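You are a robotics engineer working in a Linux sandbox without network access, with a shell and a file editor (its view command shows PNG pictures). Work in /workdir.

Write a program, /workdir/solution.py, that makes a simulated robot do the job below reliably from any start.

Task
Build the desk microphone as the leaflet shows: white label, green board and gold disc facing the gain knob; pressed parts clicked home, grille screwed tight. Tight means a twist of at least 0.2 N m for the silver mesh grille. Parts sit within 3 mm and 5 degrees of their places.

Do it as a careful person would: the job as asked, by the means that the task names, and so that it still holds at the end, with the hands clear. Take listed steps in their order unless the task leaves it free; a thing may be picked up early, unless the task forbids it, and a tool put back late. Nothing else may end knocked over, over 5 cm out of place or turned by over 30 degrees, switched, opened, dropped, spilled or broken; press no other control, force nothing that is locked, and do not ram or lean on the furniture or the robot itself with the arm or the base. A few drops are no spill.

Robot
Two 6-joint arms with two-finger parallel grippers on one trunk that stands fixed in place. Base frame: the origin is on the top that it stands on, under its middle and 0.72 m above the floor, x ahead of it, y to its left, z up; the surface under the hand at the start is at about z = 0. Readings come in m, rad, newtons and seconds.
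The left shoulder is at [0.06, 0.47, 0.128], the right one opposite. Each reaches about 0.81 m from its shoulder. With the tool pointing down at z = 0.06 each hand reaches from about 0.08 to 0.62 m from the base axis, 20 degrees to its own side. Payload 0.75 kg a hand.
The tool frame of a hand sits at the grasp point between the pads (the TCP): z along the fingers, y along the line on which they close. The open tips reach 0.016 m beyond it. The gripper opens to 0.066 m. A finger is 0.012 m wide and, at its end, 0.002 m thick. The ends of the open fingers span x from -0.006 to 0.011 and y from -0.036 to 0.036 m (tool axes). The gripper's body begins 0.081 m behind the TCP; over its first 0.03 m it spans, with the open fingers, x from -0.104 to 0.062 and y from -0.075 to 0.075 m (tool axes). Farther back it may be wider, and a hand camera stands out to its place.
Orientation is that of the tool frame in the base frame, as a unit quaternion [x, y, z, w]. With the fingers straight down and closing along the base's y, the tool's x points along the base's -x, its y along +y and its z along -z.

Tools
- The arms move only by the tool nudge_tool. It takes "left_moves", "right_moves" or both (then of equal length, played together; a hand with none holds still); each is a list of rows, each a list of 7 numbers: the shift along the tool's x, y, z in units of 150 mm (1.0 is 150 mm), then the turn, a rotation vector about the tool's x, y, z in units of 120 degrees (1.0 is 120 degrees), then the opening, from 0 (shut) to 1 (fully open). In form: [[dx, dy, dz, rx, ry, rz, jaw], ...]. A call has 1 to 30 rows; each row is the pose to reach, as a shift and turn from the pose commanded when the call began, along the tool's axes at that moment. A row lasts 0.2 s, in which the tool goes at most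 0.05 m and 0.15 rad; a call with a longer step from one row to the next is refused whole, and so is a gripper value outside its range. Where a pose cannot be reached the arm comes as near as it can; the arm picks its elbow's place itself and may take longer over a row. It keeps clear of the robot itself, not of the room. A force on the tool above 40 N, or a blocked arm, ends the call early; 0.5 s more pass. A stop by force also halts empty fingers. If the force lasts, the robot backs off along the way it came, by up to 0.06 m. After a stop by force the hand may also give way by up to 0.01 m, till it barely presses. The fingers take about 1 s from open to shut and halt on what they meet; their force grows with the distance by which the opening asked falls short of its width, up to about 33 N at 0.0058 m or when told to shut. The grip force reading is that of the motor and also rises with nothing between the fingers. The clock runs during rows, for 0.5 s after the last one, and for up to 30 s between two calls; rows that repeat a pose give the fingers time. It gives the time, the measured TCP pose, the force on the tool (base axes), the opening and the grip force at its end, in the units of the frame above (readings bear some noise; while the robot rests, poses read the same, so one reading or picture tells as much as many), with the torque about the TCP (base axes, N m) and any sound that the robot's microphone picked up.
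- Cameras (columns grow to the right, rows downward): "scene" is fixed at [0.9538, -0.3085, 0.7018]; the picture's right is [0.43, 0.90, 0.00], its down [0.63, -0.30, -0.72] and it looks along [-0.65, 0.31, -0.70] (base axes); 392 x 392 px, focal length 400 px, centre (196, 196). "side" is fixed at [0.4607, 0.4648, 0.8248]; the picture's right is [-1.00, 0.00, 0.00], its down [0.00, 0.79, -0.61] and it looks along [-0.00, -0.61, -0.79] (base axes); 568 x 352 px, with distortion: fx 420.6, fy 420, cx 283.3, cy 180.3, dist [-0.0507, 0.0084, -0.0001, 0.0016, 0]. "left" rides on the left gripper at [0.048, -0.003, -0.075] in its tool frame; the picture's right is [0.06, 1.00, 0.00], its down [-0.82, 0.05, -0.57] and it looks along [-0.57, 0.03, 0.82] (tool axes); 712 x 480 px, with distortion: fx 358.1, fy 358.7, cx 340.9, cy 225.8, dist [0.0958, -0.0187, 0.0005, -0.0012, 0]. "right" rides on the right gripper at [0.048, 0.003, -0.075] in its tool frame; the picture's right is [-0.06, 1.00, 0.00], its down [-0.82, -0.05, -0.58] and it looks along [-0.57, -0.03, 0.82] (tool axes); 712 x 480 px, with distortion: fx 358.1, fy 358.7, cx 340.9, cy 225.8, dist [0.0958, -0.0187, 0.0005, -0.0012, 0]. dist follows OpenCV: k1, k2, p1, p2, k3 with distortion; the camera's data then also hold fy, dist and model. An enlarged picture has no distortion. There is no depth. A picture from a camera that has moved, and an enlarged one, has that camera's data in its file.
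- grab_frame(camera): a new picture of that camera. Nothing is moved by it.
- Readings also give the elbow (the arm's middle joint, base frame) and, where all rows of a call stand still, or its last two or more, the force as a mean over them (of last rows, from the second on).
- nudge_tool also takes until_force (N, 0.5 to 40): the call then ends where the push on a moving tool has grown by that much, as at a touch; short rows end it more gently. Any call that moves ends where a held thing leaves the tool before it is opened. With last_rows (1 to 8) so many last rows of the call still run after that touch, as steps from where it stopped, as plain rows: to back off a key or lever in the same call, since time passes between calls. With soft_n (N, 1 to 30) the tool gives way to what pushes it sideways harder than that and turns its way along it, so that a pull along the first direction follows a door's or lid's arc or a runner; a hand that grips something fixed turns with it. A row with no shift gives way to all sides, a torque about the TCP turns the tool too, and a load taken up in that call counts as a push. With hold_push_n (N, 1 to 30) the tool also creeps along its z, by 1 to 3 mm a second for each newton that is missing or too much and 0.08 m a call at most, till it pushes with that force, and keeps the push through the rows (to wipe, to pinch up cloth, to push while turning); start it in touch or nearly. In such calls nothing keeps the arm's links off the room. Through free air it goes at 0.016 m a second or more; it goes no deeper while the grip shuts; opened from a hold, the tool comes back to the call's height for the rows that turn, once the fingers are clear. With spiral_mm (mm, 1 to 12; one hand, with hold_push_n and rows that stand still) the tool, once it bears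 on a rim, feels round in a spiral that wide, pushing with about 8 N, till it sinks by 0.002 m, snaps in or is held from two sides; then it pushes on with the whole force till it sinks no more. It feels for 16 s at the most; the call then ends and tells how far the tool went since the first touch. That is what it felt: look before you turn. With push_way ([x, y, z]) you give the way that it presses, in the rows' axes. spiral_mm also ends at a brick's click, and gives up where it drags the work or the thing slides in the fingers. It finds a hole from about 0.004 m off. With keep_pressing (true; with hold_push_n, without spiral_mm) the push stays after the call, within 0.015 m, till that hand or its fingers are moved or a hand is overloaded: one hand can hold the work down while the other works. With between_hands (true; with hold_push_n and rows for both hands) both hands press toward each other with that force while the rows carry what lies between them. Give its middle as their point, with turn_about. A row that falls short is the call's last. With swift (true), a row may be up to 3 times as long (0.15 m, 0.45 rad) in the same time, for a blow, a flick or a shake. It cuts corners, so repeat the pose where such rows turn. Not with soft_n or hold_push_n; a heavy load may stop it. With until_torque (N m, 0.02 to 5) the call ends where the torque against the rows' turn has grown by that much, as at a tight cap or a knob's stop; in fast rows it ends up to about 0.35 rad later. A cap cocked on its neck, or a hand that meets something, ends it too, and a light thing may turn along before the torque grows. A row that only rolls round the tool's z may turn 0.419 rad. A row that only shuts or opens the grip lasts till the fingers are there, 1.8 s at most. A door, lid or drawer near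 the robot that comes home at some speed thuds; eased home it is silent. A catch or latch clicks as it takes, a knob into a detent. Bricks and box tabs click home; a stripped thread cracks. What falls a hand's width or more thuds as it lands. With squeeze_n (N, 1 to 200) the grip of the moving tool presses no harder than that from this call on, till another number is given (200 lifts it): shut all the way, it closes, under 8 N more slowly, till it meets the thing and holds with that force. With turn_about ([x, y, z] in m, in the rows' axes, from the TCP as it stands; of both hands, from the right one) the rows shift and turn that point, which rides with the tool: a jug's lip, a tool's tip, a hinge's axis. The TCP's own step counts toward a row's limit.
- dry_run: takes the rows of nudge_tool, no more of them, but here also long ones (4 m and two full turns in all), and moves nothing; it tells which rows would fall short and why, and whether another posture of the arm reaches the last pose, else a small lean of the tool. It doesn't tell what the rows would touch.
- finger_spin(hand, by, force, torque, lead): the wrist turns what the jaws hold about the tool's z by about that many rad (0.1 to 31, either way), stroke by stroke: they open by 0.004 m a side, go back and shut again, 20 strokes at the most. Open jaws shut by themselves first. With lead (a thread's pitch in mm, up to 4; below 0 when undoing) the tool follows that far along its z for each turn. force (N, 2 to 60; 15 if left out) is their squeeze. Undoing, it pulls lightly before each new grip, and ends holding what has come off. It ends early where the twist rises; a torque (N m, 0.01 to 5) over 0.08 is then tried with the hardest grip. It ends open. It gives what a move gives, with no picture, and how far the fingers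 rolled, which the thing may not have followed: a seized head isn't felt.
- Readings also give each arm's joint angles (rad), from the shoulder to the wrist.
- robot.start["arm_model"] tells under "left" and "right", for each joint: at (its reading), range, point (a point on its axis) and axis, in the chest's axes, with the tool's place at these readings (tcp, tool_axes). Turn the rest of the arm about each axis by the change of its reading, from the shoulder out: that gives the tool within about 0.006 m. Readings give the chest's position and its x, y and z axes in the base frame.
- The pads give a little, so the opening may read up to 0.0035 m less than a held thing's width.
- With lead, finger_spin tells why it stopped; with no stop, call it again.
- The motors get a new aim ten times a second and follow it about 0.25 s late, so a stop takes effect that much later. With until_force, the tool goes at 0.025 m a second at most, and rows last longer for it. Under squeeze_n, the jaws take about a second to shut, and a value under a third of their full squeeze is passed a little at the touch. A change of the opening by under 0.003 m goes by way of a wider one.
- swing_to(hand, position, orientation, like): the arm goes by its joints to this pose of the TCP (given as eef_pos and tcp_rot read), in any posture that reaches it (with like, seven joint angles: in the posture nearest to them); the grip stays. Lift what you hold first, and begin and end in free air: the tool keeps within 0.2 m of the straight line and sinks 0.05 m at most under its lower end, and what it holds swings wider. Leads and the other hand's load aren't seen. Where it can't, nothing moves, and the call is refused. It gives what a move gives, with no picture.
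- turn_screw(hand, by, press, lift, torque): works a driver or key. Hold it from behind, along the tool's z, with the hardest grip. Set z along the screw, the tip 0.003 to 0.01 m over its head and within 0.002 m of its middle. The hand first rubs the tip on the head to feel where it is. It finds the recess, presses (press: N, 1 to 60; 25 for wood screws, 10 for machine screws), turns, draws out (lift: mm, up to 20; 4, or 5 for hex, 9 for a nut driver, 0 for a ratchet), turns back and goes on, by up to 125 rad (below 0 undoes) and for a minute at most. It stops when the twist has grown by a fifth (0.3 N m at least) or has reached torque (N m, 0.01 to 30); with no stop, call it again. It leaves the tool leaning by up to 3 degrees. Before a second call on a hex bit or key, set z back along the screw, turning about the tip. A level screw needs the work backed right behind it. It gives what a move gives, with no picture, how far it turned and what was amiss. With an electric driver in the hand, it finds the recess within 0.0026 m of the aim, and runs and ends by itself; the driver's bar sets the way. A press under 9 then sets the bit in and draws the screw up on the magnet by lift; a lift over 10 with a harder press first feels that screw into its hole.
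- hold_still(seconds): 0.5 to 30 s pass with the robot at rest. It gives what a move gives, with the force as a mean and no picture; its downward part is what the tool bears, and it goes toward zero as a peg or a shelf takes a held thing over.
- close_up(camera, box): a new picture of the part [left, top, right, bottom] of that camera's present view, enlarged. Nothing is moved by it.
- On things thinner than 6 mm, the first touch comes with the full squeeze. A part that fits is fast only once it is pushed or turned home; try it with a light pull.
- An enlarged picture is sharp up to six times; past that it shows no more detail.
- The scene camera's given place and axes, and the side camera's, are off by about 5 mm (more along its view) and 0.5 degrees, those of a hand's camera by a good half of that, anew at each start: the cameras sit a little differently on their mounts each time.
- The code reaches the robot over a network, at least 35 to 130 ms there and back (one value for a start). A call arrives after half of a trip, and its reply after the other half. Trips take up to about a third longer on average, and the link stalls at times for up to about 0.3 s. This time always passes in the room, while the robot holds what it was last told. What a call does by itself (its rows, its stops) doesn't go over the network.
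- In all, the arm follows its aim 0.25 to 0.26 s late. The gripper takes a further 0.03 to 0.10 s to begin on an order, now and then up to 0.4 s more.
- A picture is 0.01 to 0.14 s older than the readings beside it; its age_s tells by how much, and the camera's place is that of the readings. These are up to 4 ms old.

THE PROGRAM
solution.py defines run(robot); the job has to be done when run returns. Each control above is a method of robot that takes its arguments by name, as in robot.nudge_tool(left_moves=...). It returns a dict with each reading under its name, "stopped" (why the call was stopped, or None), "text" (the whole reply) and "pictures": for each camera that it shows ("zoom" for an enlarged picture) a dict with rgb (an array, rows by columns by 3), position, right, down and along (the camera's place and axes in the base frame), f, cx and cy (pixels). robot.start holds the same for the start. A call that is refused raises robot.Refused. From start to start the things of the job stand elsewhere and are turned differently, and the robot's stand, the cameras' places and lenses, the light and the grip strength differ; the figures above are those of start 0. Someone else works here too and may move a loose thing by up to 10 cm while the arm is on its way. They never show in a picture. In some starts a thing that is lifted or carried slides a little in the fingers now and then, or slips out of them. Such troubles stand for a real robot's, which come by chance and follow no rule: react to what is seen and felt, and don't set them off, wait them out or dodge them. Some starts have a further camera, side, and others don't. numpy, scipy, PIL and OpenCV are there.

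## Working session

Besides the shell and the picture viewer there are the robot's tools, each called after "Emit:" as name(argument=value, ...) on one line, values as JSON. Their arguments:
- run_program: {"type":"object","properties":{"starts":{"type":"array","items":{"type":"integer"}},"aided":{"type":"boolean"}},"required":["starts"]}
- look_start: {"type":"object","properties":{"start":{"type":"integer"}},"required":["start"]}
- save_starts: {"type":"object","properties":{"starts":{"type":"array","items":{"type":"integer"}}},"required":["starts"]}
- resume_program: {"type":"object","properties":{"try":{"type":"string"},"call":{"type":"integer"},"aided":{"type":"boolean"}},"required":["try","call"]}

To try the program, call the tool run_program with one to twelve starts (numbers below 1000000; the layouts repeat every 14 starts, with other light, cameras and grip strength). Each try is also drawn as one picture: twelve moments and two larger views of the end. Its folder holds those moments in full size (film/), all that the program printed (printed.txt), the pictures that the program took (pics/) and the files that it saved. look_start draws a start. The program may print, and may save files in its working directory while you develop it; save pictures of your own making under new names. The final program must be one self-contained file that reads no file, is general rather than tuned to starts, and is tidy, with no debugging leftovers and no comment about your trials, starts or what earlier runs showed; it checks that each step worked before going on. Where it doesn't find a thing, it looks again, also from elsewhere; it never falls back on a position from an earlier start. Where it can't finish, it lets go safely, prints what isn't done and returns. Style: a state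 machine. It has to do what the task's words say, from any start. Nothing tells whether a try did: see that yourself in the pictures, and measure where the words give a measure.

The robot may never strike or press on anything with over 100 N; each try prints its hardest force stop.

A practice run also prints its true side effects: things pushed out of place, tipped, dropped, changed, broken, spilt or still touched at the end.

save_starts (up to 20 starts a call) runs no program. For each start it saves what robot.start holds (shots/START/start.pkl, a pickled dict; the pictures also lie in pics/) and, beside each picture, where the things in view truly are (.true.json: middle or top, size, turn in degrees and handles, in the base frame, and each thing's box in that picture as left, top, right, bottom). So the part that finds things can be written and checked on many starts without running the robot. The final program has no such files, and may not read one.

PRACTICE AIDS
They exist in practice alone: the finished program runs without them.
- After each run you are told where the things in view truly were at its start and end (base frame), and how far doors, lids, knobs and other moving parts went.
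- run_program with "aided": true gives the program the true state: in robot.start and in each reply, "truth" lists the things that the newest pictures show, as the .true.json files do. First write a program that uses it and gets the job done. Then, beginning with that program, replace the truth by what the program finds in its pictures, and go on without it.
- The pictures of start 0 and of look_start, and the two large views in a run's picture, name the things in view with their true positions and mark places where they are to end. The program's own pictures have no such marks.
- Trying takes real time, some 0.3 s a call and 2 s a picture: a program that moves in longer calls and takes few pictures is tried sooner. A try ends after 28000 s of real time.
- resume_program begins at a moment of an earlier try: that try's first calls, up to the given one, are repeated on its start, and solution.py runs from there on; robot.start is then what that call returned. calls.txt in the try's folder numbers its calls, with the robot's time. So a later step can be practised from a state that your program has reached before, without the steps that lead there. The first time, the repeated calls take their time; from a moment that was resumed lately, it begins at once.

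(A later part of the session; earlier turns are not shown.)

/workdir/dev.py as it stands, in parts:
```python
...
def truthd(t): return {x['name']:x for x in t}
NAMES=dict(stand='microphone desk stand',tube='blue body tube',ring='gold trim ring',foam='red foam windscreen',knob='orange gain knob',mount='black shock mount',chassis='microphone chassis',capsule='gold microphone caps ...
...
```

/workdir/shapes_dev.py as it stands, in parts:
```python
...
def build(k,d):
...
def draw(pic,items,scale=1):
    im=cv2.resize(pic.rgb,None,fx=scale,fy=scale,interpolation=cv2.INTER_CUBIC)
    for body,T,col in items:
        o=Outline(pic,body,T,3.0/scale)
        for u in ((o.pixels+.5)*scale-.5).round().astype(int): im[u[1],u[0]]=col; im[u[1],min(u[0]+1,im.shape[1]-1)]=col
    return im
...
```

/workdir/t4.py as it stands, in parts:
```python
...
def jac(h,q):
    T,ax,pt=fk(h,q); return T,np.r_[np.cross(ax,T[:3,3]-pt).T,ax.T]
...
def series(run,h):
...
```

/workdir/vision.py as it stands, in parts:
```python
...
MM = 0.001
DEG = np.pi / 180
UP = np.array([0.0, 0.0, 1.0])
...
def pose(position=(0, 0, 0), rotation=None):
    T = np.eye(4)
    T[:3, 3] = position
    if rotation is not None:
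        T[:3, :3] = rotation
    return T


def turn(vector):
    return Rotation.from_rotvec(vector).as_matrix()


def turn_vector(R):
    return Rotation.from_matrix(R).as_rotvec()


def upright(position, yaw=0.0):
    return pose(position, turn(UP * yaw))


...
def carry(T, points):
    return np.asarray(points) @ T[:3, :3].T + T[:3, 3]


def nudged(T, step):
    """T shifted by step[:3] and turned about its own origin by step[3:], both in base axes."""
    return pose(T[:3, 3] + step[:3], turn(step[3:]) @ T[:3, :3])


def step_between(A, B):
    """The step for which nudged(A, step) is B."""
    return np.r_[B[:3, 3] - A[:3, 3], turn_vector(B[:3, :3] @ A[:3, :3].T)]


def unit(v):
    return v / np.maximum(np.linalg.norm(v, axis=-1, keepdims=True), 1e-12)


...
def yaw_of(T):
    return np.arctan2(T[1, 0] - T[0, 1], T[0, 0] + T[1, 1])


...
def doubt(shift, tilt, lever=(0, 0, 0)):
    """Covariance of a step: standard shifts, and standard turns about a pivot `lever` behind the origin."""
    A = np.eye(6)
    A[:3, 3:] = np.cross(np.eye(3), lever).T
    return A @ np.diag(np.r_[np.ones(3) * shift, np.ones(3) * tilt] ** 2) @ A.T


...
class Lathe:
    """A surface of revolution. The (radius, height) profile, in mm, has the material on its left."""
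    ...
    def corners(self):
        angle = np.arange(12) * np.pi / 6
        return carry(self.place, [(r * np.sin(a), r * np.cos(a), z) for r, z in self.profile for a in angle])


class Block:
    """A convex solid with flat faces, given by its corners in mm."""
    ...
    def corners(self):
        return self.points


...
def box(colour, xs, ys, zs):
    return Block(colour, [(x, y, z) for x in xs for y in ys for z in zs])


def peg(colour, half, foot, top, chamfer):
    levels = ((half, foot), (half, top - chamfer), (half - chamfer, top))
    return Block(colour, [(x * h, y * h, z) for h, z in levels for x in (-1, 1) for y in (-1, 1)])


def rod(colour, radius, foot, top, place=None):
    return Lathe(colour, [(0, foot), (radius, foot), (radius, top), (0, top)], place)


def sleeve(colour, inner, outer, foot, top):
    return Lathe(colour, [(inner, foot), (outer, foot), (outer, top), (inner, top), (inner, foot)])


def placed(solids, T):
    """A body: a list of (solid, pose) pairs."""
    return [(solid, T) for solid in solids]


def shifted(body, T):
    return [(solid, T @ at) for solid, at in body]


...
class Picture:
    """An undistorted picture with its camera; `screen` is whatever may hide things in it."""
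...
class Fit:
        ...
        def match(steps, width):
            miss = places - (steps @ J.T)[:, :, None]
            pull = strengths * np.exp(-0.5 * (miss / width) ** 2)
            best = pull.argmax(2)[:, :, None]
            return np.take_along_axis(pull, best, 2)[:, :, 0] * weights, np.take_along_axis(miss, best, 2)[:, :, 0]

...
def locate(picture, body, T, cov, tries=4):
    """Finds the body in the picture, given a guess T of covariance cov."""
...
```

```bash
cd /workdir; cat > t6.py <<'E'
from t4 import *
np.set_printoptions(linewidth=200,suppress=True)
S=series('runs/008_start13','right')
for s in S[-54:]:
    T,J=jac('right',s['q']); F=s['F']
    print((T[:3,3]/MM).round(1),'lag',((s['qc']-s['q'])/DEG).round(1),'F',F[:3],F[3:],'tau',(J.T@F).round(2))
E
python3 t6.py | sed 's/  */ /g' | awk 'NR%2==1'
```

```text
[ 396.1 -471.1 214. ] lag [0. 0. 0. 0. 0. 0.] F [2.7 0.6 2.7] [0. 0.26 0.03] tau [ 0.23 -0.42 -1.13 0.12 -0.27 -0.03]
[ 396.1 -470.7 293.7] lag [-0.1 -0.6 -0.4 0.1 -0.2 -0.2] F [ 2.9 0.3 -1.2] [0.02 0.26 0.02] tau [ 0.12 1.14 0.27 0.08 -0.23 -0.01]
[ 333. -146.8 204.5] lag [ 0. 0.3 -0.8 1.1 0.5 -0.5] F [-6.5 -5.4 -2.6] [ 0.03 -0.17 -0.05] tau [ 0.58 0.29 2.57 -0.34 1.58 -0.03]
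[ 327. -143.2 49.7] lag [-0.3 0.6 -0. 0.9 0.1 -0.5] F [1. 1.1 3.6] [-0.13 0.2 0.18] tau [ 0.15 -1.37 -1.29 0.24 0. -0.07]
[ 328.3 -144.4 38.7] lag [-0. 0.5 -0.1 0.9 0.2 -0.3] F [0. 1.2 4.2] [-0.11 0.14 0.18] tau [ 0.5 -1.63 -1.25 0.31 0.13 -0.09]
[ 329.1 -143.3 29. ] lag [ 0. 0.4 0.1 0.7 0.1 -0.3] F [0.8 0.9 3.3] [-0.16 0.18 0.18] tau [ 0.16 -1.25 -1.09 0.16 0.06 -0.07]
[ 328.8 -143.3 23.1] lag [ 0.2 0.9 0.1 0.4 -0.3 -0.4] F [-1.5 -3.8 16.9] [-0.28 0.3 0.22] tau [-0.31 -6.24 -2.76 0.47 0.91 -0.04]
[ 329.1 -143.6 22.8] lag [ 0.3 2.2 0.4 1.2 -1.6 -1.6] F [-11.9 -15.9 31.6] [-0.42 0.35 0.15] tau [ -0.24 -10.56 -0.69 0.24 3.6 0.06]
[ 327.3 -143.2 191.2] lag [ 0.3 0.7 1.6 0.1 -2.2 -1.1] F [ 1.2 1.3 -4.9] [ 0.17 -0.1 -0.11] tau [-0.15 1.96 1.02 -0.24 -0.43 0.04]
[ 331.4 -145.3 56.4] lag [ 0.3 3. 1.3 0.2 -3.1 0. ] F [0.6 1.1 3.1] [-0.22 0.09 0.03] tau [ 0.13 -1.17 -1.02 -0.04 -0.02 -0.03]
[ 330.3 -146.6 42.8] lag [ 0.3 3. 1. 0.3 -2.7 0. ] F [0.1 1.3 3.6] [-0.25 0.13 0.04] tau [ 0.36 -1.33 -1.04 0.06 0.06 -0.04]
[ 331. -145.7 32.4] lag [ 0.3 2.9 1. 0.3 -2.5 0. ] F [0.8 1. 4. ] [-0.27 0.11 0.01] tau [ 0.02 -1.53 -1.21 -0.08 0.02 -0.01]
[ 330.9 -145.8 21.9] lag [ 0.3 2.9 1. 0.3 -2.6 0. ] F [0.8 1.2 3.7] [-0.27 0.11 0.04] tau [ 0.11 -1.44 -1.18 -0.07 -0.01 -0.04]
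[ 330.9 -145.8 21.7] lag [ 0.3 4.1 1.2 0.3 -3.8 0. ] F [-4. -6.4 26.6] [-0.6 0.35 -0.04] tau [-0.48 -9.76 -3.36 -0.26 2.16 0.04]
[ 331. -145.7 21.8] lag [ 0.3 5.3 1.5 0.3 -5. -0.1] F [-2.4 -2.4 1.3] [ 0.01 -0.1 -0.01] tau [ 0.12 -0.26 0.82 -0. 0.6 0.01]
```

```bash
cd /workdir
cat > parts.py <<'E'
from vision import *


# ---------------------------------------------------------------- the kit

BOARD_TOP = 7 * MM
FACING_FRONT = turn((np.pi / 2, 0, 0))
SHAFT = np.array([0, -40 * MM, 0])


class Part:
    """A part of the kit. Its own frame lies at the middle of its foot, with -y toward its front."""

    def __init__(self, title, solids, seat, keyed=False):
        self.title, self.keyed = title, keyed
        self.body = placed(solids, np.eye(4))
        self.seat = pose(np.array(seat) * MM)
        points = corners(self.body)
        self.radius, self.height = np.hypot(points[:, 0], points[:, 1]).max(), points[:, 2].max()


DISC = pose((0, 0, 25 * MM), FACING_FRONT)
KIT = {
    "stand": Part("desk stand", [
        Lathe("black", [(0, 0), (64.6, 0), (66, 1.4), (66, 11.0), (65.2, 11.8), (0, 12)], smooth=True),
        rod("black", 9, 12, 50.1), peg("silver", 4.95, 50.1, 60, 1.1), rod("silver", 2.9, 12, 24.6, pose(SHAFT))],
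        (0, 0, 0), keyed=True),
    "knob": Part("gain knob", [
        Lathe("orange", [(0, 0), (8.8, 0), (8.8, 12.8), (8, 13.7), (0, 13.7)], smooth=True),
        Lathe("silver", [(6.8, 14), (0, 14)])], (0, -40, 14)),
    "mount": Part("shock mount", [
        sleeve("black", 25.42, 29, 11.9, 31.8), rod("black", 15.6, 0, 19.6), peg("silver", 4.95, 19.6, 29.4, 1.1),
        Lathe("white", [(29.1, 15.5), (29.1, 27.6)], arc=30.5 * DEG)], (0, 0, 50), keyed=True),
    "chassis": Part("chassis", [
        Lathe("black", [(0, 0), (22, 0), (23, 2), (23, 25.2), (0, 25.2)]), rod("silver", 20.3, 25.2, 29.2),
        box("silver", (-17.4, 17.4), (-4, 4), (29.2, 78.3)), box("green", (-14, 14), (-4.6, -4), (30, 77.5)),
        Lathe("silver", [(0, 78.3), (20.35, 78.3), (20.35, 90.6), (19.4, 91.5), (0, 91.5)]),
        peg("silver", 5.1, 91.5, 98.5, 1.1)], (0, 0, 70), keyed=True),
    "tube": Part("body tube", [sleeve("blue", 21, 23.5, 0, 50)], (0, 0, 95)),
    "ring": Part("trim ring", [sleeve("gold", 21.5, 24.5, 0, 10)], (0, 0, 145)),
    "capsule": Part("capsule", [
        box("white", (-9, 9), (-9, 9), (0, 10)), rod("black", 15, -4.9, 4.9, DISC),
        Lathe("gold", [(13.8, 5.5), (0, 5.5)], DISC)], (0, 0, 161.5), keyed=True),
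    "grille": Part("mesh grille", [Lathe("silver", [(0, 0), (23.5, 0), (23.5, 51), (21.15, 57), (0, 57)])], (0, 0, 155)),
    "foam": Part("foam windscreen", [
        Lathe("red", [(0, 0), (29, 0), (29, 44.3), (27.07, 51.3), (21.57, 57), (0, 57)], smooth=True)], (0, 0, 165)),
}
E
cat > arm.py <<'E'
from parts import *


# ---------------------------------------------------------------- the arms

OPEN_WIDTH = 0.066
ROW_SHIFT, ROW_TURN = 0.15, 120 * DEG
JOINT_PLAY = np.array([0.19, 0.64, 0.46, 0.12, 0.21, 0.16]) * DEG


def finger(side, grow):
    tip = [(x, y, 16 + grow) for x in (0.3 - grow, 10.3 + grow) for y in (-0.2 - grow, 1.5 + grow)]
    root = [(-26.5 - grow, 7.3 - grow, -58), (24.7 + grow, 7.3 - grow, -58), (-26.5, 20, -58), (24.7 + grow, 35 + 4 * grow, -58)]
    return Block("black", [(x, side * y, z) for x, y, z in tip + root])


FINGERS = {grow: [finger(side, grow) for side in (-1, 1)] for grow in (0, 0.6)}


def fingers(width, grow=0.6):
    """The two fingers in the tool's frame, a little enlarged unless told otherwise."""
    return [(solid, pose((0, side * width / 2, 0))) for side, solid in zip((-1, 1), FINGERS[grow])]


def hand_frame(heading, tilt):
    """Fingers that lean from straight down by `tilt` toward `heading`, with the camera on the low side."""
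    ahead = np.array([np.cos(heading), np.sin(heading), 0])
    z, x = ahead * np.sin(tilt) - UP * np.cos(tilt), -ahead * np.cos(tilt) - UP * np.sin(tilt)
    return np.c_[x, np.cross(z, x), z]


def camera_pose(data):
    u, _, v = np.linalg.svd(np.c_[data["right"], data["down"], data["along"]])
    return pose(data["position"], u @ v)


def raised(T, height):
    return pose(T[:3, 3] + UP * height, T[:3, :3])


def line(A, B, shift=0.03, angle=0.1):
    """Evenly spaced poses from A (left out) to B."""
    step = step_between(A, B)
    count = int(max(np.linalg.norm(step[:3]) / shift, np.linalg.norm(step[3:]) / angle)) + 1
    return [nudged(A, step * (i + 1) / count) for i in range(count)]


class Arm:
    """One arm. Its poses are true ones: the readings, corrected by the joint offsets that its camera reveals."""

    def __init__(self, rig, side):
        self.rig, self.side = rig, side
        start = rig.robot.start
        model, chest = start["arm_model"][side], np.array(start["chest position"])
        self.used = [i for i, (low, high) in enumerate(model["range"]) if high > low]
        self.home, self.limits, axes, points = (np.array(model[key])[self.used] for key in ("at", "range", "axis", "point"))
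        self.axes, self.points = unit(axes), points + chest
        self.crosses = np.array([np.cross(np.eye(3), axis) for axis in self.axes])
        u, _, v = np.linalg.svd(np.array(model["tool_axes"]).T)
        self.home_tool = pose(model["tcp"] + chest, u @ v)
        self.shoulder = self.points[1]
        self.error = np.zeros(9)
        self.error_cov = np.diag(np.r_[np.array([1, 1, 1, 2.5, 2.5, 2.5]) * DEG, np.array([7, 7, 1]) * MM] ** 2)
        self.slack, self.jaw = np.zeros(6), 1.0
        self.q = self.joints_of(start)
        self.read(start)
        self.read_mount = inverse(self.forward(self.q)[0]) @ camera_pose(start["pictures"][side])
        self.mount = self.read_mount

    def forward(self, q):
        """The tool's pose, its rates of change with the joints, and the joints' places."""
        R, p, axes, points = np.eye(3), np.zeros(3), np.empty((6, 3)), np.empty((6, 3))
        for j, (angle, K) in enumerate(zip(q - self.home, self.crosses)):
            axes[j], points[j] = R @ self.axes[j], R @ self.points[j] + p
            R = R @ (np.eye(3) + np.sin(angle) * K + (1 - np.cos(angle)) * K @ K)
            p = points[j] - R @ self.points[j]
        T = pose(p, R) @ self.home_tool
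        return T, np.r_[np.cross(axes, T[:3, 3] - points).T, axes.T], points

    def inverse(self, T, q):
        for _ in range(30):
            now, J, _ = self.forward(q)
            miss = step_between(now, T)
            if abs(miss).max() < 1e-6:
                break
            step = np.linalg.solve(J.T @ J + 1e-6 * np.eye(6), J.T @ miss)
            q = q + step * min(1, 0.4 / abs(step).max())
        return q

    def joints_of(self, reply):
        T = pose(reply[self.side + "_eef_pos"], Rotation.from_quat(reply[self.side + "_tcp_rot"]).as_matrix())
        return self.inverse(T, np.array(reply[self.side + "_joint angles"])[self.used])

    def read(self, reply):
        self.note_joints(self.joints_of(reply))
        self.width, self.force = reply[self.side + "_grip_width"], np.array(reply[self.side + "_ft_force"])

    def note_joints(self, q):
        self.slack, self.q = self.slack - (q - self.q), q

    @property
    def tool(self):
        return pose(self.error[6:]) @ self.forward(self.q + self.error[:6])[0]

    @property
    def camera(self):
        return self.tool @ self.mount

    def joints_for(self, T, near):
        return self.inverse(pose(-self.error[6:]) @ T, near + self.error[:6]) - self.error[:6]

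    def error_rates(self, point):
        """How a thing seen at this point seems to move with the arm's error."""
        T, J, _ = self.forward(self.q + self.error[:6])
        J[:3] += np.cross(J[3:].T, point - T[:3, 3]).T
        return np.c_[J, np.eye(6, 3)]

    def sight_doubt(self, point):
        """How far a thing at this point may seem off in this arm's camera."""
        H = self.error_rates(point)
        return H @ self.error_cov @ H.T + doubt(1.5 * MM, 0.7 * DEG, point - self.tool[:3, 3])

    def learn(self, seen, known, sigmas):
        """Corrects the arm's error from a thing's seen pose and its known one; returns the seen pose, corrected."""
        in_hand = inverse(self.tool) @ seen
        H, miss = self.error_rates(seen[:3, 3]), step_between(seen, known)
        noise = doubt(1.2 * MM, 0.6 * DEG) + np.diag(np.square(sigmas))
        gain = self.error_cov @ H.T @ np.linalg.inv(H @ self.error_cov @ H.T + noise)
        self.error = self.error + gain @ miss
        self.error_cov = self.error_cov - gain @ H @ self.error_cov + np.diag(np.r_[np.full(6, 0.1 * DEG), np.full(3, 0.2 * MM)] ** 2)
        return self.tool @ in_hand

    def send(self, aims, **options):
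        """Plays joint aims as rows, which count from the present aim."""
        origin = inverse(self.forward(self.q + self.slack)[0])
        rows = [origin @ self.forward(q)[0] for q in aims]
        rows = [np.r_[T[:3, 3] / ROW_SHIFT, turn_vector(T[:3, :3]) / ROW_TURN, self.jaw].tolist() for T in rows]
        self.slack = aims[-1] - self.q
        reply = self.rig.call("nudge_tool", **{self.side + "_moves": rows}, **options)
        if reply["stopped"]:
            self.slack = np.zeros(6)
        return reply

    def follow(self, poses, **options):
        """Moves through the poses. Each joint's aim leads by its friction's play, and is centred at the end."""
        while poses:
            part, poses = poses[:26], poses[26:]
            self.slack = np.clip(self.slack, -JOINT_PLAY, JOINT_PLAY)
            q, rest, lead, aims = self.q, self.q, np.zeros(6), []
            for T in part:
                q = self.joints_for(T, q)
                due = abs(q - rest) > 0.025 * DEG
                lead, rest = np.where(due, np.sign(q - rest) * JOINT_PLAY, lead), np.where(due, q, rest)
                aims.append(q + lead)
            reply = self.send(aims + [aims[-1]] * 2 + [q], **options)
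            if reply["stopped"]:
                break
        return reply

    def move(self, T, within=None, shift=0.03, **options):
        """Moves straight to T, and corrects until the tool is within the given distance of it."""
        reply = self.follow(line(self.tool, T, shift), **options)
        for _ in range(4 if within else 0):
            miss = step_between(self.tool, T)
            if reply["stopped"] or np.linalg.norm(miss[:3]) + 0.05 * np.linalg.norm(miss[3:]) < within:
                break
            reply = self.follow([T], **options)
        return reply

    def stay(self, rows, **options):
        return self.send([self.q + self.slack] * rows, **options)

    def set_jaw(self, jaw, **options):
        self.jaw = jaw
        return self.stay(3, **options)


class Rig:
    """The robot: its two arms and its cameras."""

    def __init__(self, robot):
        self.robot = robot
        self.lenses = robot.start["pictures"]
        self.arms = {side: Arm(self, side) for side in ("left", "right")}

    def call(self, name, **arguments):
        reply = getattr(self.robot, name)(**arguments)
        if "left_eef_pos" in reply:
            for arm in self.arms.values():
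                arm.read(reply)
        return reply

    def box_around(self, camera, points, margin):
        """The part of the camera's view that shows the points, in its own pixels."""
        lens, arm = self.lenses[camera], self.arms.get(camera)
        size = np.array(lens["rgb"].shape[1::-1])
        if points is None:
            return [0, 0, *size.tolist()]
        local = carry(inverse(arm.camera if arm else camera_pose(lens)), points)
        flat = np.clip(local[:, :2] / np.maximum(local[:, 2:], 0.01), -1.2, 1.2)
        k1, k2 = lens.get("dist", (0, 0))[:2]
        r2 = (flat ** 2).sum(1, keepdims=True)
        pixels = flat * (1 + k1 * r2 + k2 * r2 ** 2) * lens["f"] + (lens["cx"], lens["cy"])
        pad = margin * lens["f"] / max(np.median(local[:, 2]), 0.03)
        low, high = np.clip(pixels.min(0) - pad, 0, size), np.clip(pixels.max(0) + pad, 0, size)
        half = np.clip(((high - low) / size).max(), 1 / 6, 1) * size / 2
        middle = np.clip((low + high) / 2, half, size - half)
        return np.r_[middle - half, middle + half].round().astype(int).tolist()

    def look(self, camera, points=None, margin=0.01):
        """A new picture of that camera, enlarged on the points."""
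        data = self.call("close_up", camera=camera, box=self.box_around(camera, points, margin))["pictures"]["zoom"]
        T, screen, arm = camera_pose(data), [], self.arms.get(camera)
        if arm:
            arm.note_joints(arm.inverse(T @ inverse(arm.read_mount), arm.q))
            T, screen = arm.camera, shifted(fingers(arm.width), arm.tool)
        return Picture(np.ascontiguousarray(data["rgb"]), T, data["f"], (data["cx"] - 0.5, data["cy"] - 0.5), screen)
E
cat > xp.py <<'E'
"""experiment helpers (dev only)"""
from arm import *
import pickle, re
from dev import NAMES, truthd
from shapes_dev import draw
np.set_printoptions(linewidth=200,suppress=True)
U=np.array([MM,MM,MM,DEG,DEG,DEG])
def fmt(s): return ' '.join('%.1f'%v for v in s/U)
class XRig(Rig):
    def __init__(s,robot): s.n=0; s.truth=truthd(robot.start.get('truth') or []); s.k=0; super().__init__(robot)
    def call(s,name,**k):
        r=super().call(name,**k); s.n+=1
        if r.get('truth'): s.truth.update(truthd(r['truth']))
        if 'left_eef_pos' in r: s.last=r
        return r
    def words(s):
        return ' | '.join(l for l in s.last['text'].split('\n') if not re.match(r'(left|right|chest|time)[_ ]',l))
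    def dump(s,tag,pic,items):
        s.k+=1; cv2.imwrite('o%03d_%s.jpg'%(s.n,tag),draw(pic,items)[::-1,::-1,::-1],[1,92])
        pickle.dump(dict(png=cv2.imencode('.png',pic.rgb)[1],camera=pic.camera,f=pic.f,centre=pic.centre,screen=pic.screen,Ts=[i[1] for i in items]),open('o%03d_%s.pkl'%(s.n,tag),'wb'))
    def true(s,k):
        t=s.truth[NAMES[k]]; return upright([*t['centre'][:2],t['foot_top_z'][0]],t['yaw']*DEG)
    def tell(s,k):
        t=s.truth[NAMES[k]]; return '%s %s yaw %s tilt %s z %s'%(k,t['centre'],t['yaw'],t['tilt'],t['foot_top_z'])
def calib(rig,arm):
    body=fingers(arm.width,0); tool=arm.tool
    pic=rig.look(arm.side,carry(tool,[(x,y,z) for x in(0,.01) for y in(-.045,.045) for z in(.016,-.01)]),0.005); pic.screen=[]; tool=arm.tool
    f=locate(pic,body,tool,doubt(3*MM,.3*DEG,tool[:3,3]-pic.eye)); arm.mount=inverse(f.T)@pic.camera
    print(arm.side,'mount',fmt(step_between(arm.read_mount,arm.mount)),'%.2f'%f.support)
def see(rig,arm,k,T,pos=2*MM,tag='see',learn=True,body=None):
    P=KIT[k]; body=body or P.body; cov=arm.sight_doubt(T[:3,3])+doubt([pos,pos,0],[0,0,1*DEG])
    pic=rig.look(arm.side,corners(shifted(body,T)),0.005+2.5*np.sqrt(np.diag(cov)[:3].max()))
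    f=locate(pic,body,T,cov); print(rig.n,tag,k,'sup %.2f n %d'%(f.support,f.count),fmt(step_between(T,f.T)))
    rig.dump(tag+'_'+k,pic,[(body,f.T,(0,255,0))])
    return arm.learn(f.T,T,[pos,pos,0,0,0,DEG if P.keyed else 9]) if learn else f.T
def travel(arm,T,z):
    A=arm.tool; a=raised(A,max(0,z-A[2,3])); b=raised(T,max(0,z-T[2,3]))
    return arm.follow(line(A,a)+line(a,b)+line(b,T))
def park(rig):
    for s,y in(('left',.36),('right',-.4)):
        travel(rig.arms[s],pose((.36,y,.3),hand_frame(0,.4)),0.3)
PAD=np.array([0.0053,0,0.012])
def grasp_pose(T,heading,tilt,height):
    R=hand_frame(heading,tilt); return pose(T[:3,3]+UP*height-R@PAD,R)
def pick(rig,arm,k,heading,tilt,height,z=0.2,jaw=1.0,squeeze=200):
    T=rig.true(k); arm.jaw=jaw
    travel(arm,grasp_pose(T,heading,tilt,height)@pose((0,0,-0.08)),z)
    for back in(0.03,0):
        S=see(rig,arm,k,T,(4 if back else 1)*MM); T=upright(S[:3,3],yaw_of(S))
        G=grasp_pose(T,heading,tilt,height)@pose((0,0,-back)); arm.move(G,0.7*MM,shift=0.012)
        print('  at',fmt(step_between(G,arm.tool)))
    S=see(rig,arm,k,T,1*MM,learn=False)
    arm.set_jaw(0,squeeze_n=squeeze); print('  grip',arm.width,rig.last[arm.side+'_grasp_force'],rig.words())
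    H=inverse(arm.tool)@S
    arm.move(raised(arm.tool,0.03),shift=0.01)
    return held(rig,arm,k,H,2*MM,3*DEG)
def held(rig,arm,k,H,pos,rot):
    P=KIT[k]; pic=rig.look(arm.side,corners(shifted(P.body,arm.tool@H)),0.008); T=arm.tool@H
    f=locate(pic,P.body,T,doubt(pos,rot,T[:3,3]-arm.tool[:3,3])); H2=inverse(arm.tool)@f.T
    print(rig.n,'held',k,'sup %.2f n %d'%(f.support,f.count),fmt(step_between(H,H2)),'w',arm.width); rig.dump('held_'+k,pic,[(P.body,f.T,(0,255,0))])
    return H2
def assembly(done): return [b for k in ['stand']+done for b in shifted(KIT[k].body,KIT[k].seat)]
def both(rig,arm,k,H,S,covS,done,rot=1*DEG,tag='both'):
    P=KIT[k]; A=assembly(done); T=arm.tool@H
    pts=np.r_[corners(shifted(P.body,T)),carry(S@P.seat,[(x*.03,y*.03,-.03) for x in(-1,1) for y in(-1,1)])]
    pic=rig.look(arm.side,pts,0.006); T=arm.tool@H; base=pic.screen
    f=locate(pic,P.body,T,doubt(0.7*MM,rot,T[:3,3]-arm.tool[:3,3])); H2=inverse(arm.tool)@f.T
    pic.screen=base+shifted(P.body,f.T); seat=pose(P.seat[:3,3]); body=shifted(A,inverse(seat))
    g=locate(pic,body,S@seat,covS); S2=g.T@inverse(seat)
    rel=step_between(np.eye(4),inverse(g.T)@f.T)
    if not P.keyed: rel[3:]=np.cross(UP,(inverse(g.T)@f.T)[:3,2])
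    print(rig.n,tag,k,'sup %.2f/%d %.2f/%d'%(f.support,f.count,g.support,g.count),'dH',fmt(step_between(H,H2)),'dS',fmt(step_between(S@seat,g.T)),'REL',fmt(rel),'sd',fmt(np.sqrt(np.diag(g.cov))))
    pic.screen=base; rig.dump(tag+'_'+k,pic,[(P.body,f.T,(0,255,0)),(body,g.T,(255,0,255))])
    return H2,S2,g.cov,rel
def goal(arm,k,H,S,gap):
    P=KIT[k]; T=S@P.seat@pose((0,0,gap))
    if not P.keyed: T=T@upright((0,0,0),yaw_of(inverse(T)@arm.tool@H))
    return T@inverse(H)
def align(rig,arm,k,H,S,done,gaps):
    cov=arm.sight_doubt((S@KIT[k].seat)[:3,3])
    for gap in gaps:
        H,S,cov,rel=both(rig,arm,k,H,S,cov,done); cov=cov+doubt(0.5*MM,0.3*DEG)
        G=goal(arm,k,H,S,gap); n=rig.n; arm.move(G,0.4*MM,shift=0.005); print('  at',fmt(step_between(G,arm.tool)),'calls',rig.n-n)
    H,S,cov,rel=both(rig,arm,k,H,S,cov,done)
    return H,S,cov+doubt(0.5*MM,0.3*DEG)
def push(rig,arm,newtons,rows=15,**o):
    T=arm.tool; r=arm.stay(rows,hold_push_n=newtons,push_way=(T[:3,:3].T@-UP).tolist(),**o); arm.slack[:]=0
    print(rig.n,'push',newtons,o,'t',r['time_s'],'moved',fmt(step_between(T,arm.tool)),'F',arm.force,'w',arm.width,rig.words())
E
cat > solution.py <<'E'
import sys; sys.path.insert(0,'/workdir')
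from xp import *
def run(robot):
    rig=XRig(robot); park(rig); arm=rig.arms['right']
    S=rig.true('stand'); yaw=yaw_of(S); rad=np.arctan2(*(S[:3,3]-arm.shoulder)[1::-1])
    travel(arm,grasp_pose(S,rad,25*DEG,0.03)@pose((0.02,0,-0.11)),0.3); calib(rig,arm)
    see(rig,arm,'stand',S,3*MM)
    done=[]
    for k,hd,tilt,height,gaps,z in (('knob',rad+0.3,20,7,(25,14),0.16),('mount',rad+0.5,25,20,(25,13),0.16)):
        H=pick(rig,arm,k,hd,tilt*DEG,height*MM)
        S=rig.true('stand'); travel(arm,goal(arm,k,H,S,0.04),z)
        H,S,cov=align(rig,arm,k,H,S,done,np.array(gaps)*MM)
        for n in(4,8,12,16,22):
            push(rig,arm,n); H,S,cov,rel=both(rig,arm,k,H,S,cov+doubt(1*MM,0.5*DEG),done,2*DEG,'pushed'); print('   ',rig.tell(k),rig.tell('stand'))
        arm.set_jaw(1.0); print(rig.words()); arm.move(arm.tool@pose((0,0,-0.05)),shift=0.01); done.append(k)
        see(rig,arm,'stand',S,body=assembly(done)); print('   ',rig.tell(k),rig.tell('stand'))
E
```

```text
(no output)
```

Emit:
run_program(starts=[13], aided=true)

```text
start 13: the program ran to its end; ended at 145 s after 89 calls; force stops 1, the hardest at 40 N; side effects: dm foot is still touched; picture: runs/009_start13/film.png
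truly, at the start (base frame, m): microphone desk stand middle [0.274, -0.014, 0.037], turned 48.0 degrees; blue body tube middle [0.174, -0.241, 0.032], turned 48.0 degrees; gold trim ring middle [0.427, 0.035, 0.012], turned 48.0 degrees; red foam windscreen middle [0.492, 0.105, 0.036], turned 48.0 degrees; orange gain knob middle [0.245, -0.164, 0.014], turned 48.0 degrees; black shock mount middle [0.165, -0.104, 0.023], turned 48.0 degrees; microphone chassis middle [0.101, -0.174, 0.056], turned 48.0 degrees; gold microphone capsule middle [0.354, 0.103, 0.027], turned 48.0 degrees; silver mesh grille middle [0.418, 0.173, 0.036], turned 48.0 degrees; leaflet middle [0.154, 0.234, 0.133], turned 47.0 degrees; microphone kit board middle [0.303, -0.041, 0.004], turned 48.0 degrees; folded purple t-shirt middle [0.502, 0.461, 0.031], turned 46.0 degrees; folded purple t-shirt middle [0.503, 0.453, 0.01], turned 44.0 degrees
truly, at the end (base frame, m): microphone desk stand middle [0.248, -0.042, 0.037], turned 47.0 degrees; blue body tube middle [0.174, -0.242, 0.032], turned 48.0 degrees; gold trim ring middle [0.427, 0.035, 0.012], turned 48.0 degrees; red foam windscreen middle [0.491, 0.105, 0.036], turned 48.0 degrees; orange gain knob middle [0.284, -0.057, 0.03], turned 52.0 degrees; black shock mount middle [0.239, -0.157, 0.023], turned 46.0 degrees; microphone chassis middle [0.106, -0.172, 0.056], turned 66.0 degrees; gold microphone capsule middle [0.353, 0.103, 0.027], turned 48.0 degrees; silver mesh grille middle [0.417, 0.173, 0.036], turned 48.0 degrees; microphone kit board middle [0.303, -0.041, 0.004], turned 48.0 degrees; leaflet middle [0.154, 0.234, 0.133], turned 47.0 degrees; folded purple t-shirt middle [0.502, 0.461, 0.031], turned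 46.0 degrees; folded purple t-shirt middle [0.503, 0.453, 0.01], turned 44.0 degrees; teal t-shirt middle [0.341, 0.633, 0.028], its own corners (two of the hem, then the upper outer ends) [[0.296, 0.744, 0.002], [0.303, 0.589, 0.001], [0.302, 0.618, 0.017], [0.371, 0.717, 0.001]], the middle of its top edge [0.374, 0.568, 0.006], 21% lying open
0 -0.1 -0.0 REL -1.7 2.5 23.9 1.1 0.8 -0.6 sd 0.8 1.0 0.6 0.5 0.6 1.0
  at -0.7 -0.0 -1.3 -0.0 0.2 0.0 calls 5
76 both mount sup 0.00/805 0.90/57 dH 0.3 -0.2 -0.1 0.1 0.2 -0.1 dS -0.1 0.0 -0.1 0.0 -0.1 0.0 REL -1.8 0.4 11.8 -0.2 0.4 0.1 sd 0.8 1.1 0.5 0.5 0.5 1.0
77 push 4 {} t 123.3 moved 3.6 3.1 -37.0 1.0 -0.6 -0.1 F [1.2 1.4 4.1] w 0.0 stops so far: 1, the hardest at 40 N
78 pushed mount sup 0.08/747 0.71/260 dH -7.7 4.7 4.0 -2.7 -7.3 3.3 dS 0.0 0.2 1.0 -0.1 -0.2 -1.4 REL 6.1 9.2 -26.4 7.8 -3.4 -0.1 sd 0.0 0.1 0.1 0.1 0.0 0.3
    mount [0.24, -0.157, 0.023] yaw 46.0 tilt 0 z [0.007, 0.039] stand [0.274, -0.014, 0.037] yaw 48.0 tilt 0 z [0.007, 0.067]
79 push 8 {} t 127.5 moved 4.5 4.3 -23.8 1.5 -0.3 -0.6 F [ 0.6  0.9 10.4] w 0.0 stops so far: 1, the hardest at 40 N
80 pushed mount sup 0.02/656 0.54/351 dH -2.4 0.6 1.3 0.2 -2.0 1.0 dS 0.4 -0.0 0.2 0.1 0.0 -0.1 REL 14.1 12.5 -50.4 9.9 -5.9 -1.6 sd 0.0 0.1 0.1 0.1 0.0 0.4
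    mount [0.24, -0.157, 0.023] yaw 46.0 tilt 0 z [0.007, 0.039] stand [0.274, -0.014, 0.037] yaw 48.0 tilt 0 z [0.007, 0.067]
81 push 12 {} t 131.7 moved 2.7 2.4 -2.3 0.9 -0.2 -0.5 F [ 1.1  1.7 13.8] w 0.0 stops so far: 1, the hardest at 40 N
82 pushed mount sup 0.01/628 0.57/352 dH 0.2 -1.1 0.5 0.8 -0.1 -0.5 dS -0.4 0.1 0.1 -0.0 0.0 -0.0 REL 18.5 12.0 -53.2 9.6 -7.3 -1.8 sd 0.0 0.1 0.1 0.0 0.0 0.4
    mount [0.239, -0.157, 0.023] yaw 46.0 tilt 0 z [0.007, 0.039] stand [0.274, -0.014, 0.037] yaw 48.0 tilt 0 z [0.007, 0.067]
83 push 16 {} t 136.0 moved 3.5 3.2 -2.8 1.2 -0.2 -0.5 F [ 4.5  5.8 19.7] w 0.0 stops so far: 1, the hardest at 40 N
84 pushed mount sup 0.03/592 0.58/335 dH -0.9 0.4 0.0 -0.1 -0.5 0.6 dS -0.0 -0.3 -0.3 -0.0 0.1 0.1 REL 23.5 13.4 -55.6 10.6 -8.4 -2.7 sd 0.0 0.1 0.1 0.0 0.0 0.5
    mount [0.239, -0.157, 0.023] yaw 46.0 tilt 0 z [0.007, 0.039] stand [0.274, -0.014, 0.037] yaw 48.0 tilt 0 z [0.007, 0.067]
85 push 22 {} t 140.2 moved 4.0 3.5 -2.5 1.6 -0.4 -0.6 F [ 3.3  3.  25.8] w 0.0 stops so far: 1, the hardest at 40 N
86 pushed mount sup 0.02/582 0.58/317 dH -2.8 1.5 0.9 -0.8 -2.2 1.3 dS -0.2 0.3 0.1 0.1 0.0 -0.1 REL 30.3 16.9 -57.6 13.6 -10.4 -3.9 sd 0.0 0.1 0.1 0.0 0.0 0.4
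    mount [0.239, -0.157, 0.023] yaw 46.0 tilt 0 z [0.007, 0.039] stand [0.274, -0.014, 0.037] yaw 48.0 tilt 0 z [0.007, 0.067]
stops so far: 1, the hardest at 40 N
89 see stand sup 0.06 n 748 -0.1 -3.7 -2.7 -0.2 -0.7 0.5
    mount [0.239, -0.157, 0.023] yaw 46.0 tilt 0 z [0.007, 0.039] stand [0.248, -0.042, 0.037] yaw 47.0 tilt 0 z [0.007, 0.067]
```

```bash
cd /workdir; cat $(ls -d runs/* | tail -1)/printed.txt | cut -c1-330
```

```text
right mount -0.1 1.1 1.1 -0.0 0.2 -0.0 0.82
5 see stand sup 0.77 n 357 1.0 0.9 -2.8 -0.2 -1.0 -1.3
7 see knob sup 0.58 n 197 0.3 -1.4 2.1 0.2 -0.4 0.2
  at 1.8 0.8 0.3 0.2 -0.3 -0.1
13 see knob sup 0.53 n 243 -0.5 0.6 -0.1 0.0 -0.2 0.0
  at -0.2 -0.4 -1.0 -0.2 -0.1 -0.4
19 see knob sup 0.52 n 281 0.0 -0.2 0.1 0.3 -0.7 0.0
  grip 0.0169 27.9 
22 held knob sup 0.61 n 218 -1.8 0.3 1.6 -0.6 -0.6 0.2 w 0.0169
24 both knob sup 0.60/142 0.57/185 dH 0.1 0.1 -0.1 -0.2 0.2 0.1 dS -1.7 -0.2 -0.3 -0.1 0.2 -0.8 REL 1.1 -0.4 37.6 -0.2 0.7 0.0 sd 0.1 0.2 0.2 0.1 0.2 0.1
  at -0.4 -0.7 -5.2 -0.4 0.2 0.0 calls 5
30 both knob sup 0.61/140 0.62/109 dH 0.1 -0.0 -0.1 0.1 0.0 -0.0 dS 0.0 0.2 0.1 0.2 0.1 -0.1 REL -1.9 0.0 19.7 -0.6 0.6 0.0 sd 0.1 0.1 0.2 0.1 0.3 0.2
  at 0.4 0.5 -1.6 -0.1 0.2 -0.0 calls 5
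36 both knob sup 0.61/142 0.61/86 dH -0.0 -0.0 0.0 0.0 -0.0 -0.0 dS -0.2 0.1 -0.3 -0.2 0.1 -0.1 REL -0.4 0.2 12.7 -0.1 0.1 0.0 sd 0.2 0.2 0.4 0.3 0.3 0.3
37 push 4 {} t 59.5 moved 3.9 4.7 -0.8 1.4 -0.7 -0.4 F [1.2 1.7 7.2] w 0.0169 
38 pushed knob sup 0.58/142 0.56/124 dH 0.1 0.0 -0.2 0.0 0.1 -0.0 dS -0.2 0.3 0.3 0.3 -0.0 0.1 REL 5.3 0.8 11.9 -0.1 -1.0 0.0 sd 0.1 0.1 0.2 0.1 0.3 0.2
    knob [0.306, -0.037, 0.039] yaw 47.0 tilt 0 z [0.032, 0.046] stand [0.274, -0.014, 0.037] yaw 48.0 tilt 0 z [0.007, 0.067]
39 push 8 {} t 63.5 moved 1.4 1.2 -0.0 0.5 -0.2 -0.0 F [-1.2 -0.5 11.5] w 0.0169 
40 pushed knob sup 0.57/142 0.56/135 dH -0.1 -0.0 0.2 0.0 0.3 -0.0 dS 0.2 -0.3 0.3 -0.1 -0.0 0.1 REL 6.5 1.2 11.5 -0.1 -1.2 0.0 sd 0.1 0.1 0.2 0.1 0.3 0.2
    knob [0.307, -0.036, 0.039] yaw 47.0 tilt 0 z [0.032, 0.046] stand [0.274, -0.014, 0.037] yaw 48.0 tilt 0 z [0.007, 0.067]
41 push 12 {} t 67.5 moved 1.5 2.4 -0.6 0.7 -0.2 -0.1 F [-1.4 -1.2 13.8] w 0.0169 
42 pushed knob sup 0.57/140 0.53/154 dH 0.3 -0.0 -0.2 -0.0 2.9 -0.0 dS -0.1 0.0 -0.2 0.0 0.1 0.0 REL 8.2 1.6 11.1 -1.7 0.6 0.0 sd 0.1 0.1 0.2 0.1 0.3 0.2
    knob [0.308, -0.034, 0.039] yaw 47.0 tilt 2 z [0.031, 0.046] stand [0.274, -0.014, 0.037] yaw 48.0 tilt 0 z [0.007, 0.067]
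43 push 16 {} t 71.6 moved 1.1 5.7 -8.2 1.1 -0.4 0.2 F [ 1.5  2.2 18.7] w 0.0169 
44 pushed knob sup 0.23/144 0.52/158 dH 1.5 0.0 -1.1 0.9 4.3 -0.5 dS -0.1 0.1 0.6 0.1 0.2 0.4 REL 11.3 3.7 3.1 -4.9 2.5 0.0 sd 0.1 0.1 0.1 0.1 0.2 0.2
    knob [0.308, -0.029, 0.032] yaw 47.0 tilt 18 z [0.021, 0.042] stand [0.274, -0.014, 0.037] yaw 48.0 tilt 0 z [0.007, 0.067]
45 push 22 {} t 75.6 moved 1.7 0.8 -1.2 0.8 -0.2 -0.1 F [-0.8 -0.9 24.9] w 0.0169 
46 pushed knob sup 0.43/144 0.52/157 dH -0.6 -0.1 -0.6 -0.1 4.6 0.2 dS 0.3 0.2 -0.3 0.1 -0.1 0.2 REL 12.5 3.6 3.0 -7.0 6.0 0.0 sd 0.1 0.1 0.1 0.1 0.2 0.2
    knob [0.309, -0.028, 0.031] yaw 49.0 tilt 12 z [0.022, 0.041] stand [0.274, -0.014, 0.037] yaw 48.0 tilt 0 z [0.007, 0.067]

49 see stand sup 0.52 n 472 0.8 0.3 -1.3 -0.5 -0.7 0.2
    knob [0.31, -0.03, 0.03] yaw 53.0 tilt 0 z [0.023, 0.037] stand [0.274, -0.014, 0.037] yaw 48.0 tilt 0 z [0.007, 0.067]
51 see mount sup 0.69 n 857 -1.0 -1.7 -0.5 -0.4 0.2 -0.6
  at 1.3 2.1 7.1 0.9 -0.5 0.2
57 see mount sup 0.00 n 1042 0.2 -0.2 -0.1 -0.0 -0.0 -0.0
  at 13.7 17.1 31.2 5.6 0.9 -6.4
59 see mount sup 0.00 n 668 2.6 0.8 0.6 0.1 -0.2 0.1
  grip 0.0 22.0 stops so far: 1, the hardest at 40 N
62 held mount sup 0.02 n 771 -0.5 -2.4 -0.4 1.4 0.0 -1.0 w 0.0
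64 both mount sup 0.04/771 0.91/21 dH -2.3 3.3 -0.2 -1.4 -0.9 1.6 dS -2.6 0.6 -0.2 0.1 0.5 -0.0 REL -4.0 1.7 37.1 1.7 1.1 -0.3 sd 0.8 1.2 1.9 0.5 0.5 0.9
  at -0.3 0.4 -2.6 -0.3 0.3 -0.2 calls 5
70 both mount sup 0.01/803 0.91/42 dH -1.5 1.5 -0.1 -0.8 -0.7 0.8 dS 0.2 0.1 -0.2 0.0 -0.1 -0.0 REL -1.7 2.5 23.9 1.1 0.8 -0.6 sd 0.8 1.0 0.6 0.5 0.6 1.0
  at -0.7 -0.0 -1.3 -0.0 0.2 0.0 calls 5
76 both mount sup 0.00/805 0.90/57 dH 0.3 -0.2 -0.1 0.1 0.2 -0.1 dS -0.1 0.0 -0.1 0.0 -0.1 0.0 REL -1.8 0.4 11.8 -0.2 0.4 0.1 sd 0.8 1.1 0.5 0.5 0.5 1.0
77 push 4 {} t 123.3 moved 3.6 3.1 -37.0 1.0 -0.6 -0.1 F [1.2 1.4 4.1] w 0.0 stops so far: 1, the hardest at 40 N
78 pushed mount sup 0.08/747 0.71/260 dH -7.7 4.7 4.0 -2.7 -7.3 3.3 dS 0.0 0.2 1.0 -0.1 -0.2 -1.4 REL 6.1 9.2 -26.4 7.8 -3.4 -0.1 sd 0.0 0.1 0.1 0.1 0.0 0.3
    mount [0.24, -0.157, 0.023] yaw 46.0 tilt 0 z [0.007, 0.039] stand [0.274, -0.014, 0.037] yaw 48.0 tilt 0 z [0.007, 0.067]
79 push 8 {} t 127.5 moved 4.5 4.3 -23.8 1.5 -0.3 -0.6 F [ 0.6  0.9 10.4] w 0.0 stops so far: 1, the hardest at 40 N
80 pushed mount sup 0.02/656 0.54/351 dH -2.4 0.6 1.3 0.2 -2.0 1.0 dS 0.4 -0.0 0.2 0.1 0.0 -0.1 REL 14.1 12.5 -50.4 9.9 -5.9 -1.6 sd 0.0 0.1 0.1 0.1 0.0 0.4
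    mount [0.24, -0.157, 0.023] yaw 46.0 tilt 0 z [0.007, 0.039] stand [0.274, -0.014, 0.037] yaw 48.0 tilt 0 z [0.007, 0.067]
81 push 12 {} t 131.7 moved 2.7 2.4 -2.3 0.9 -0.2 -0.5 F [ 1.1  1.7 13.8] w 0.0 stops so far: 1, the hardest at 40 N
82 pushed mount sup 0.01/628 0.57/352 dH 0.2 -1.1 0.5 0.8 -0.1 -0.5 dS -0.4 0.1 0.1 -0.0 0.0 -0.0 REL 18.5 12.0 -53.2 9.6 -7.3 -1.8 sd 0.0 0.1 0.1 0.0 0.0 0.4
    mount [0.239, -0.157, 0.023] yaw 46.0 tilt 0 z [0.007, 0.039] stand [0.274, -0.014, 0.037] yaw 48.0 tilt 0 z [0.007, 0.067]
83 push 16 {} t 136.0 moved 3.5 3.2 -2.8 1.2 -0.2 -0.5 F [ 4.5  5.8 19.7] w 0.0 stops so far: 1, the hardest at 40 N
84 pushed mount sup 0.03/592 0.58/335 dH -0.9 0.4 0.0 -0.1 -0.5 0.6 dS -0.0 -0.3 -0.3 -0.0 0.1 0.1 REL 23.5 13.4 -55.6 10.6 -8.4 -2.7 sd 0.0 0.1 0.1 0.0 0.0 0.5
    mount [0.239, -0.157, 0.023] yaw 46.0 tilt 0 z [0.007, 0.039] stand [0.274, -0.014, 0.037] yaw 48.0 tilt 0 z [0.007, 0.067]
85 push 22 {} t 140.2 moved 4.0 3.5 -2.5 1.6 -0.4 -0.6 F [ 3.3  3.  25.8] w 0.0 stops so far: 1, the hardest at 40 N
86 pushed mount sup 0.02/582 0.58/317 dH -2.8 1.5 0.9 -0.8 -2.2 1.3 dS -0.2 0.3 0.1 0.1 0.0 -0.1 REL 30.3 16.9 -57.6 13.6 -10.4 -3.9 sd 0.0 0.1 0.1 0.0 0.0 0.4
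    mount [0.239, -0.157, 0.023] yaw 46.0 tilt 0 z [0.007, 0.039] stand [0.274, -0.014, 0.037] yaw 48.0 tilt 0 z [0.007, 0.067]
stops so far: 1, the hardest at 40 N
89 see stand sup 0.06 n 748 -0.1 -3.7 -2.7 -0.2 -0.7 0.5
    mount [0.239, -0.157, 0.023] yaw 46.0 tilt 0 z [0.007, 0.039] stand [0.248, -0.042, 0.037] yaw 47.0 tilt 0 z [0.007, 0.067]
```

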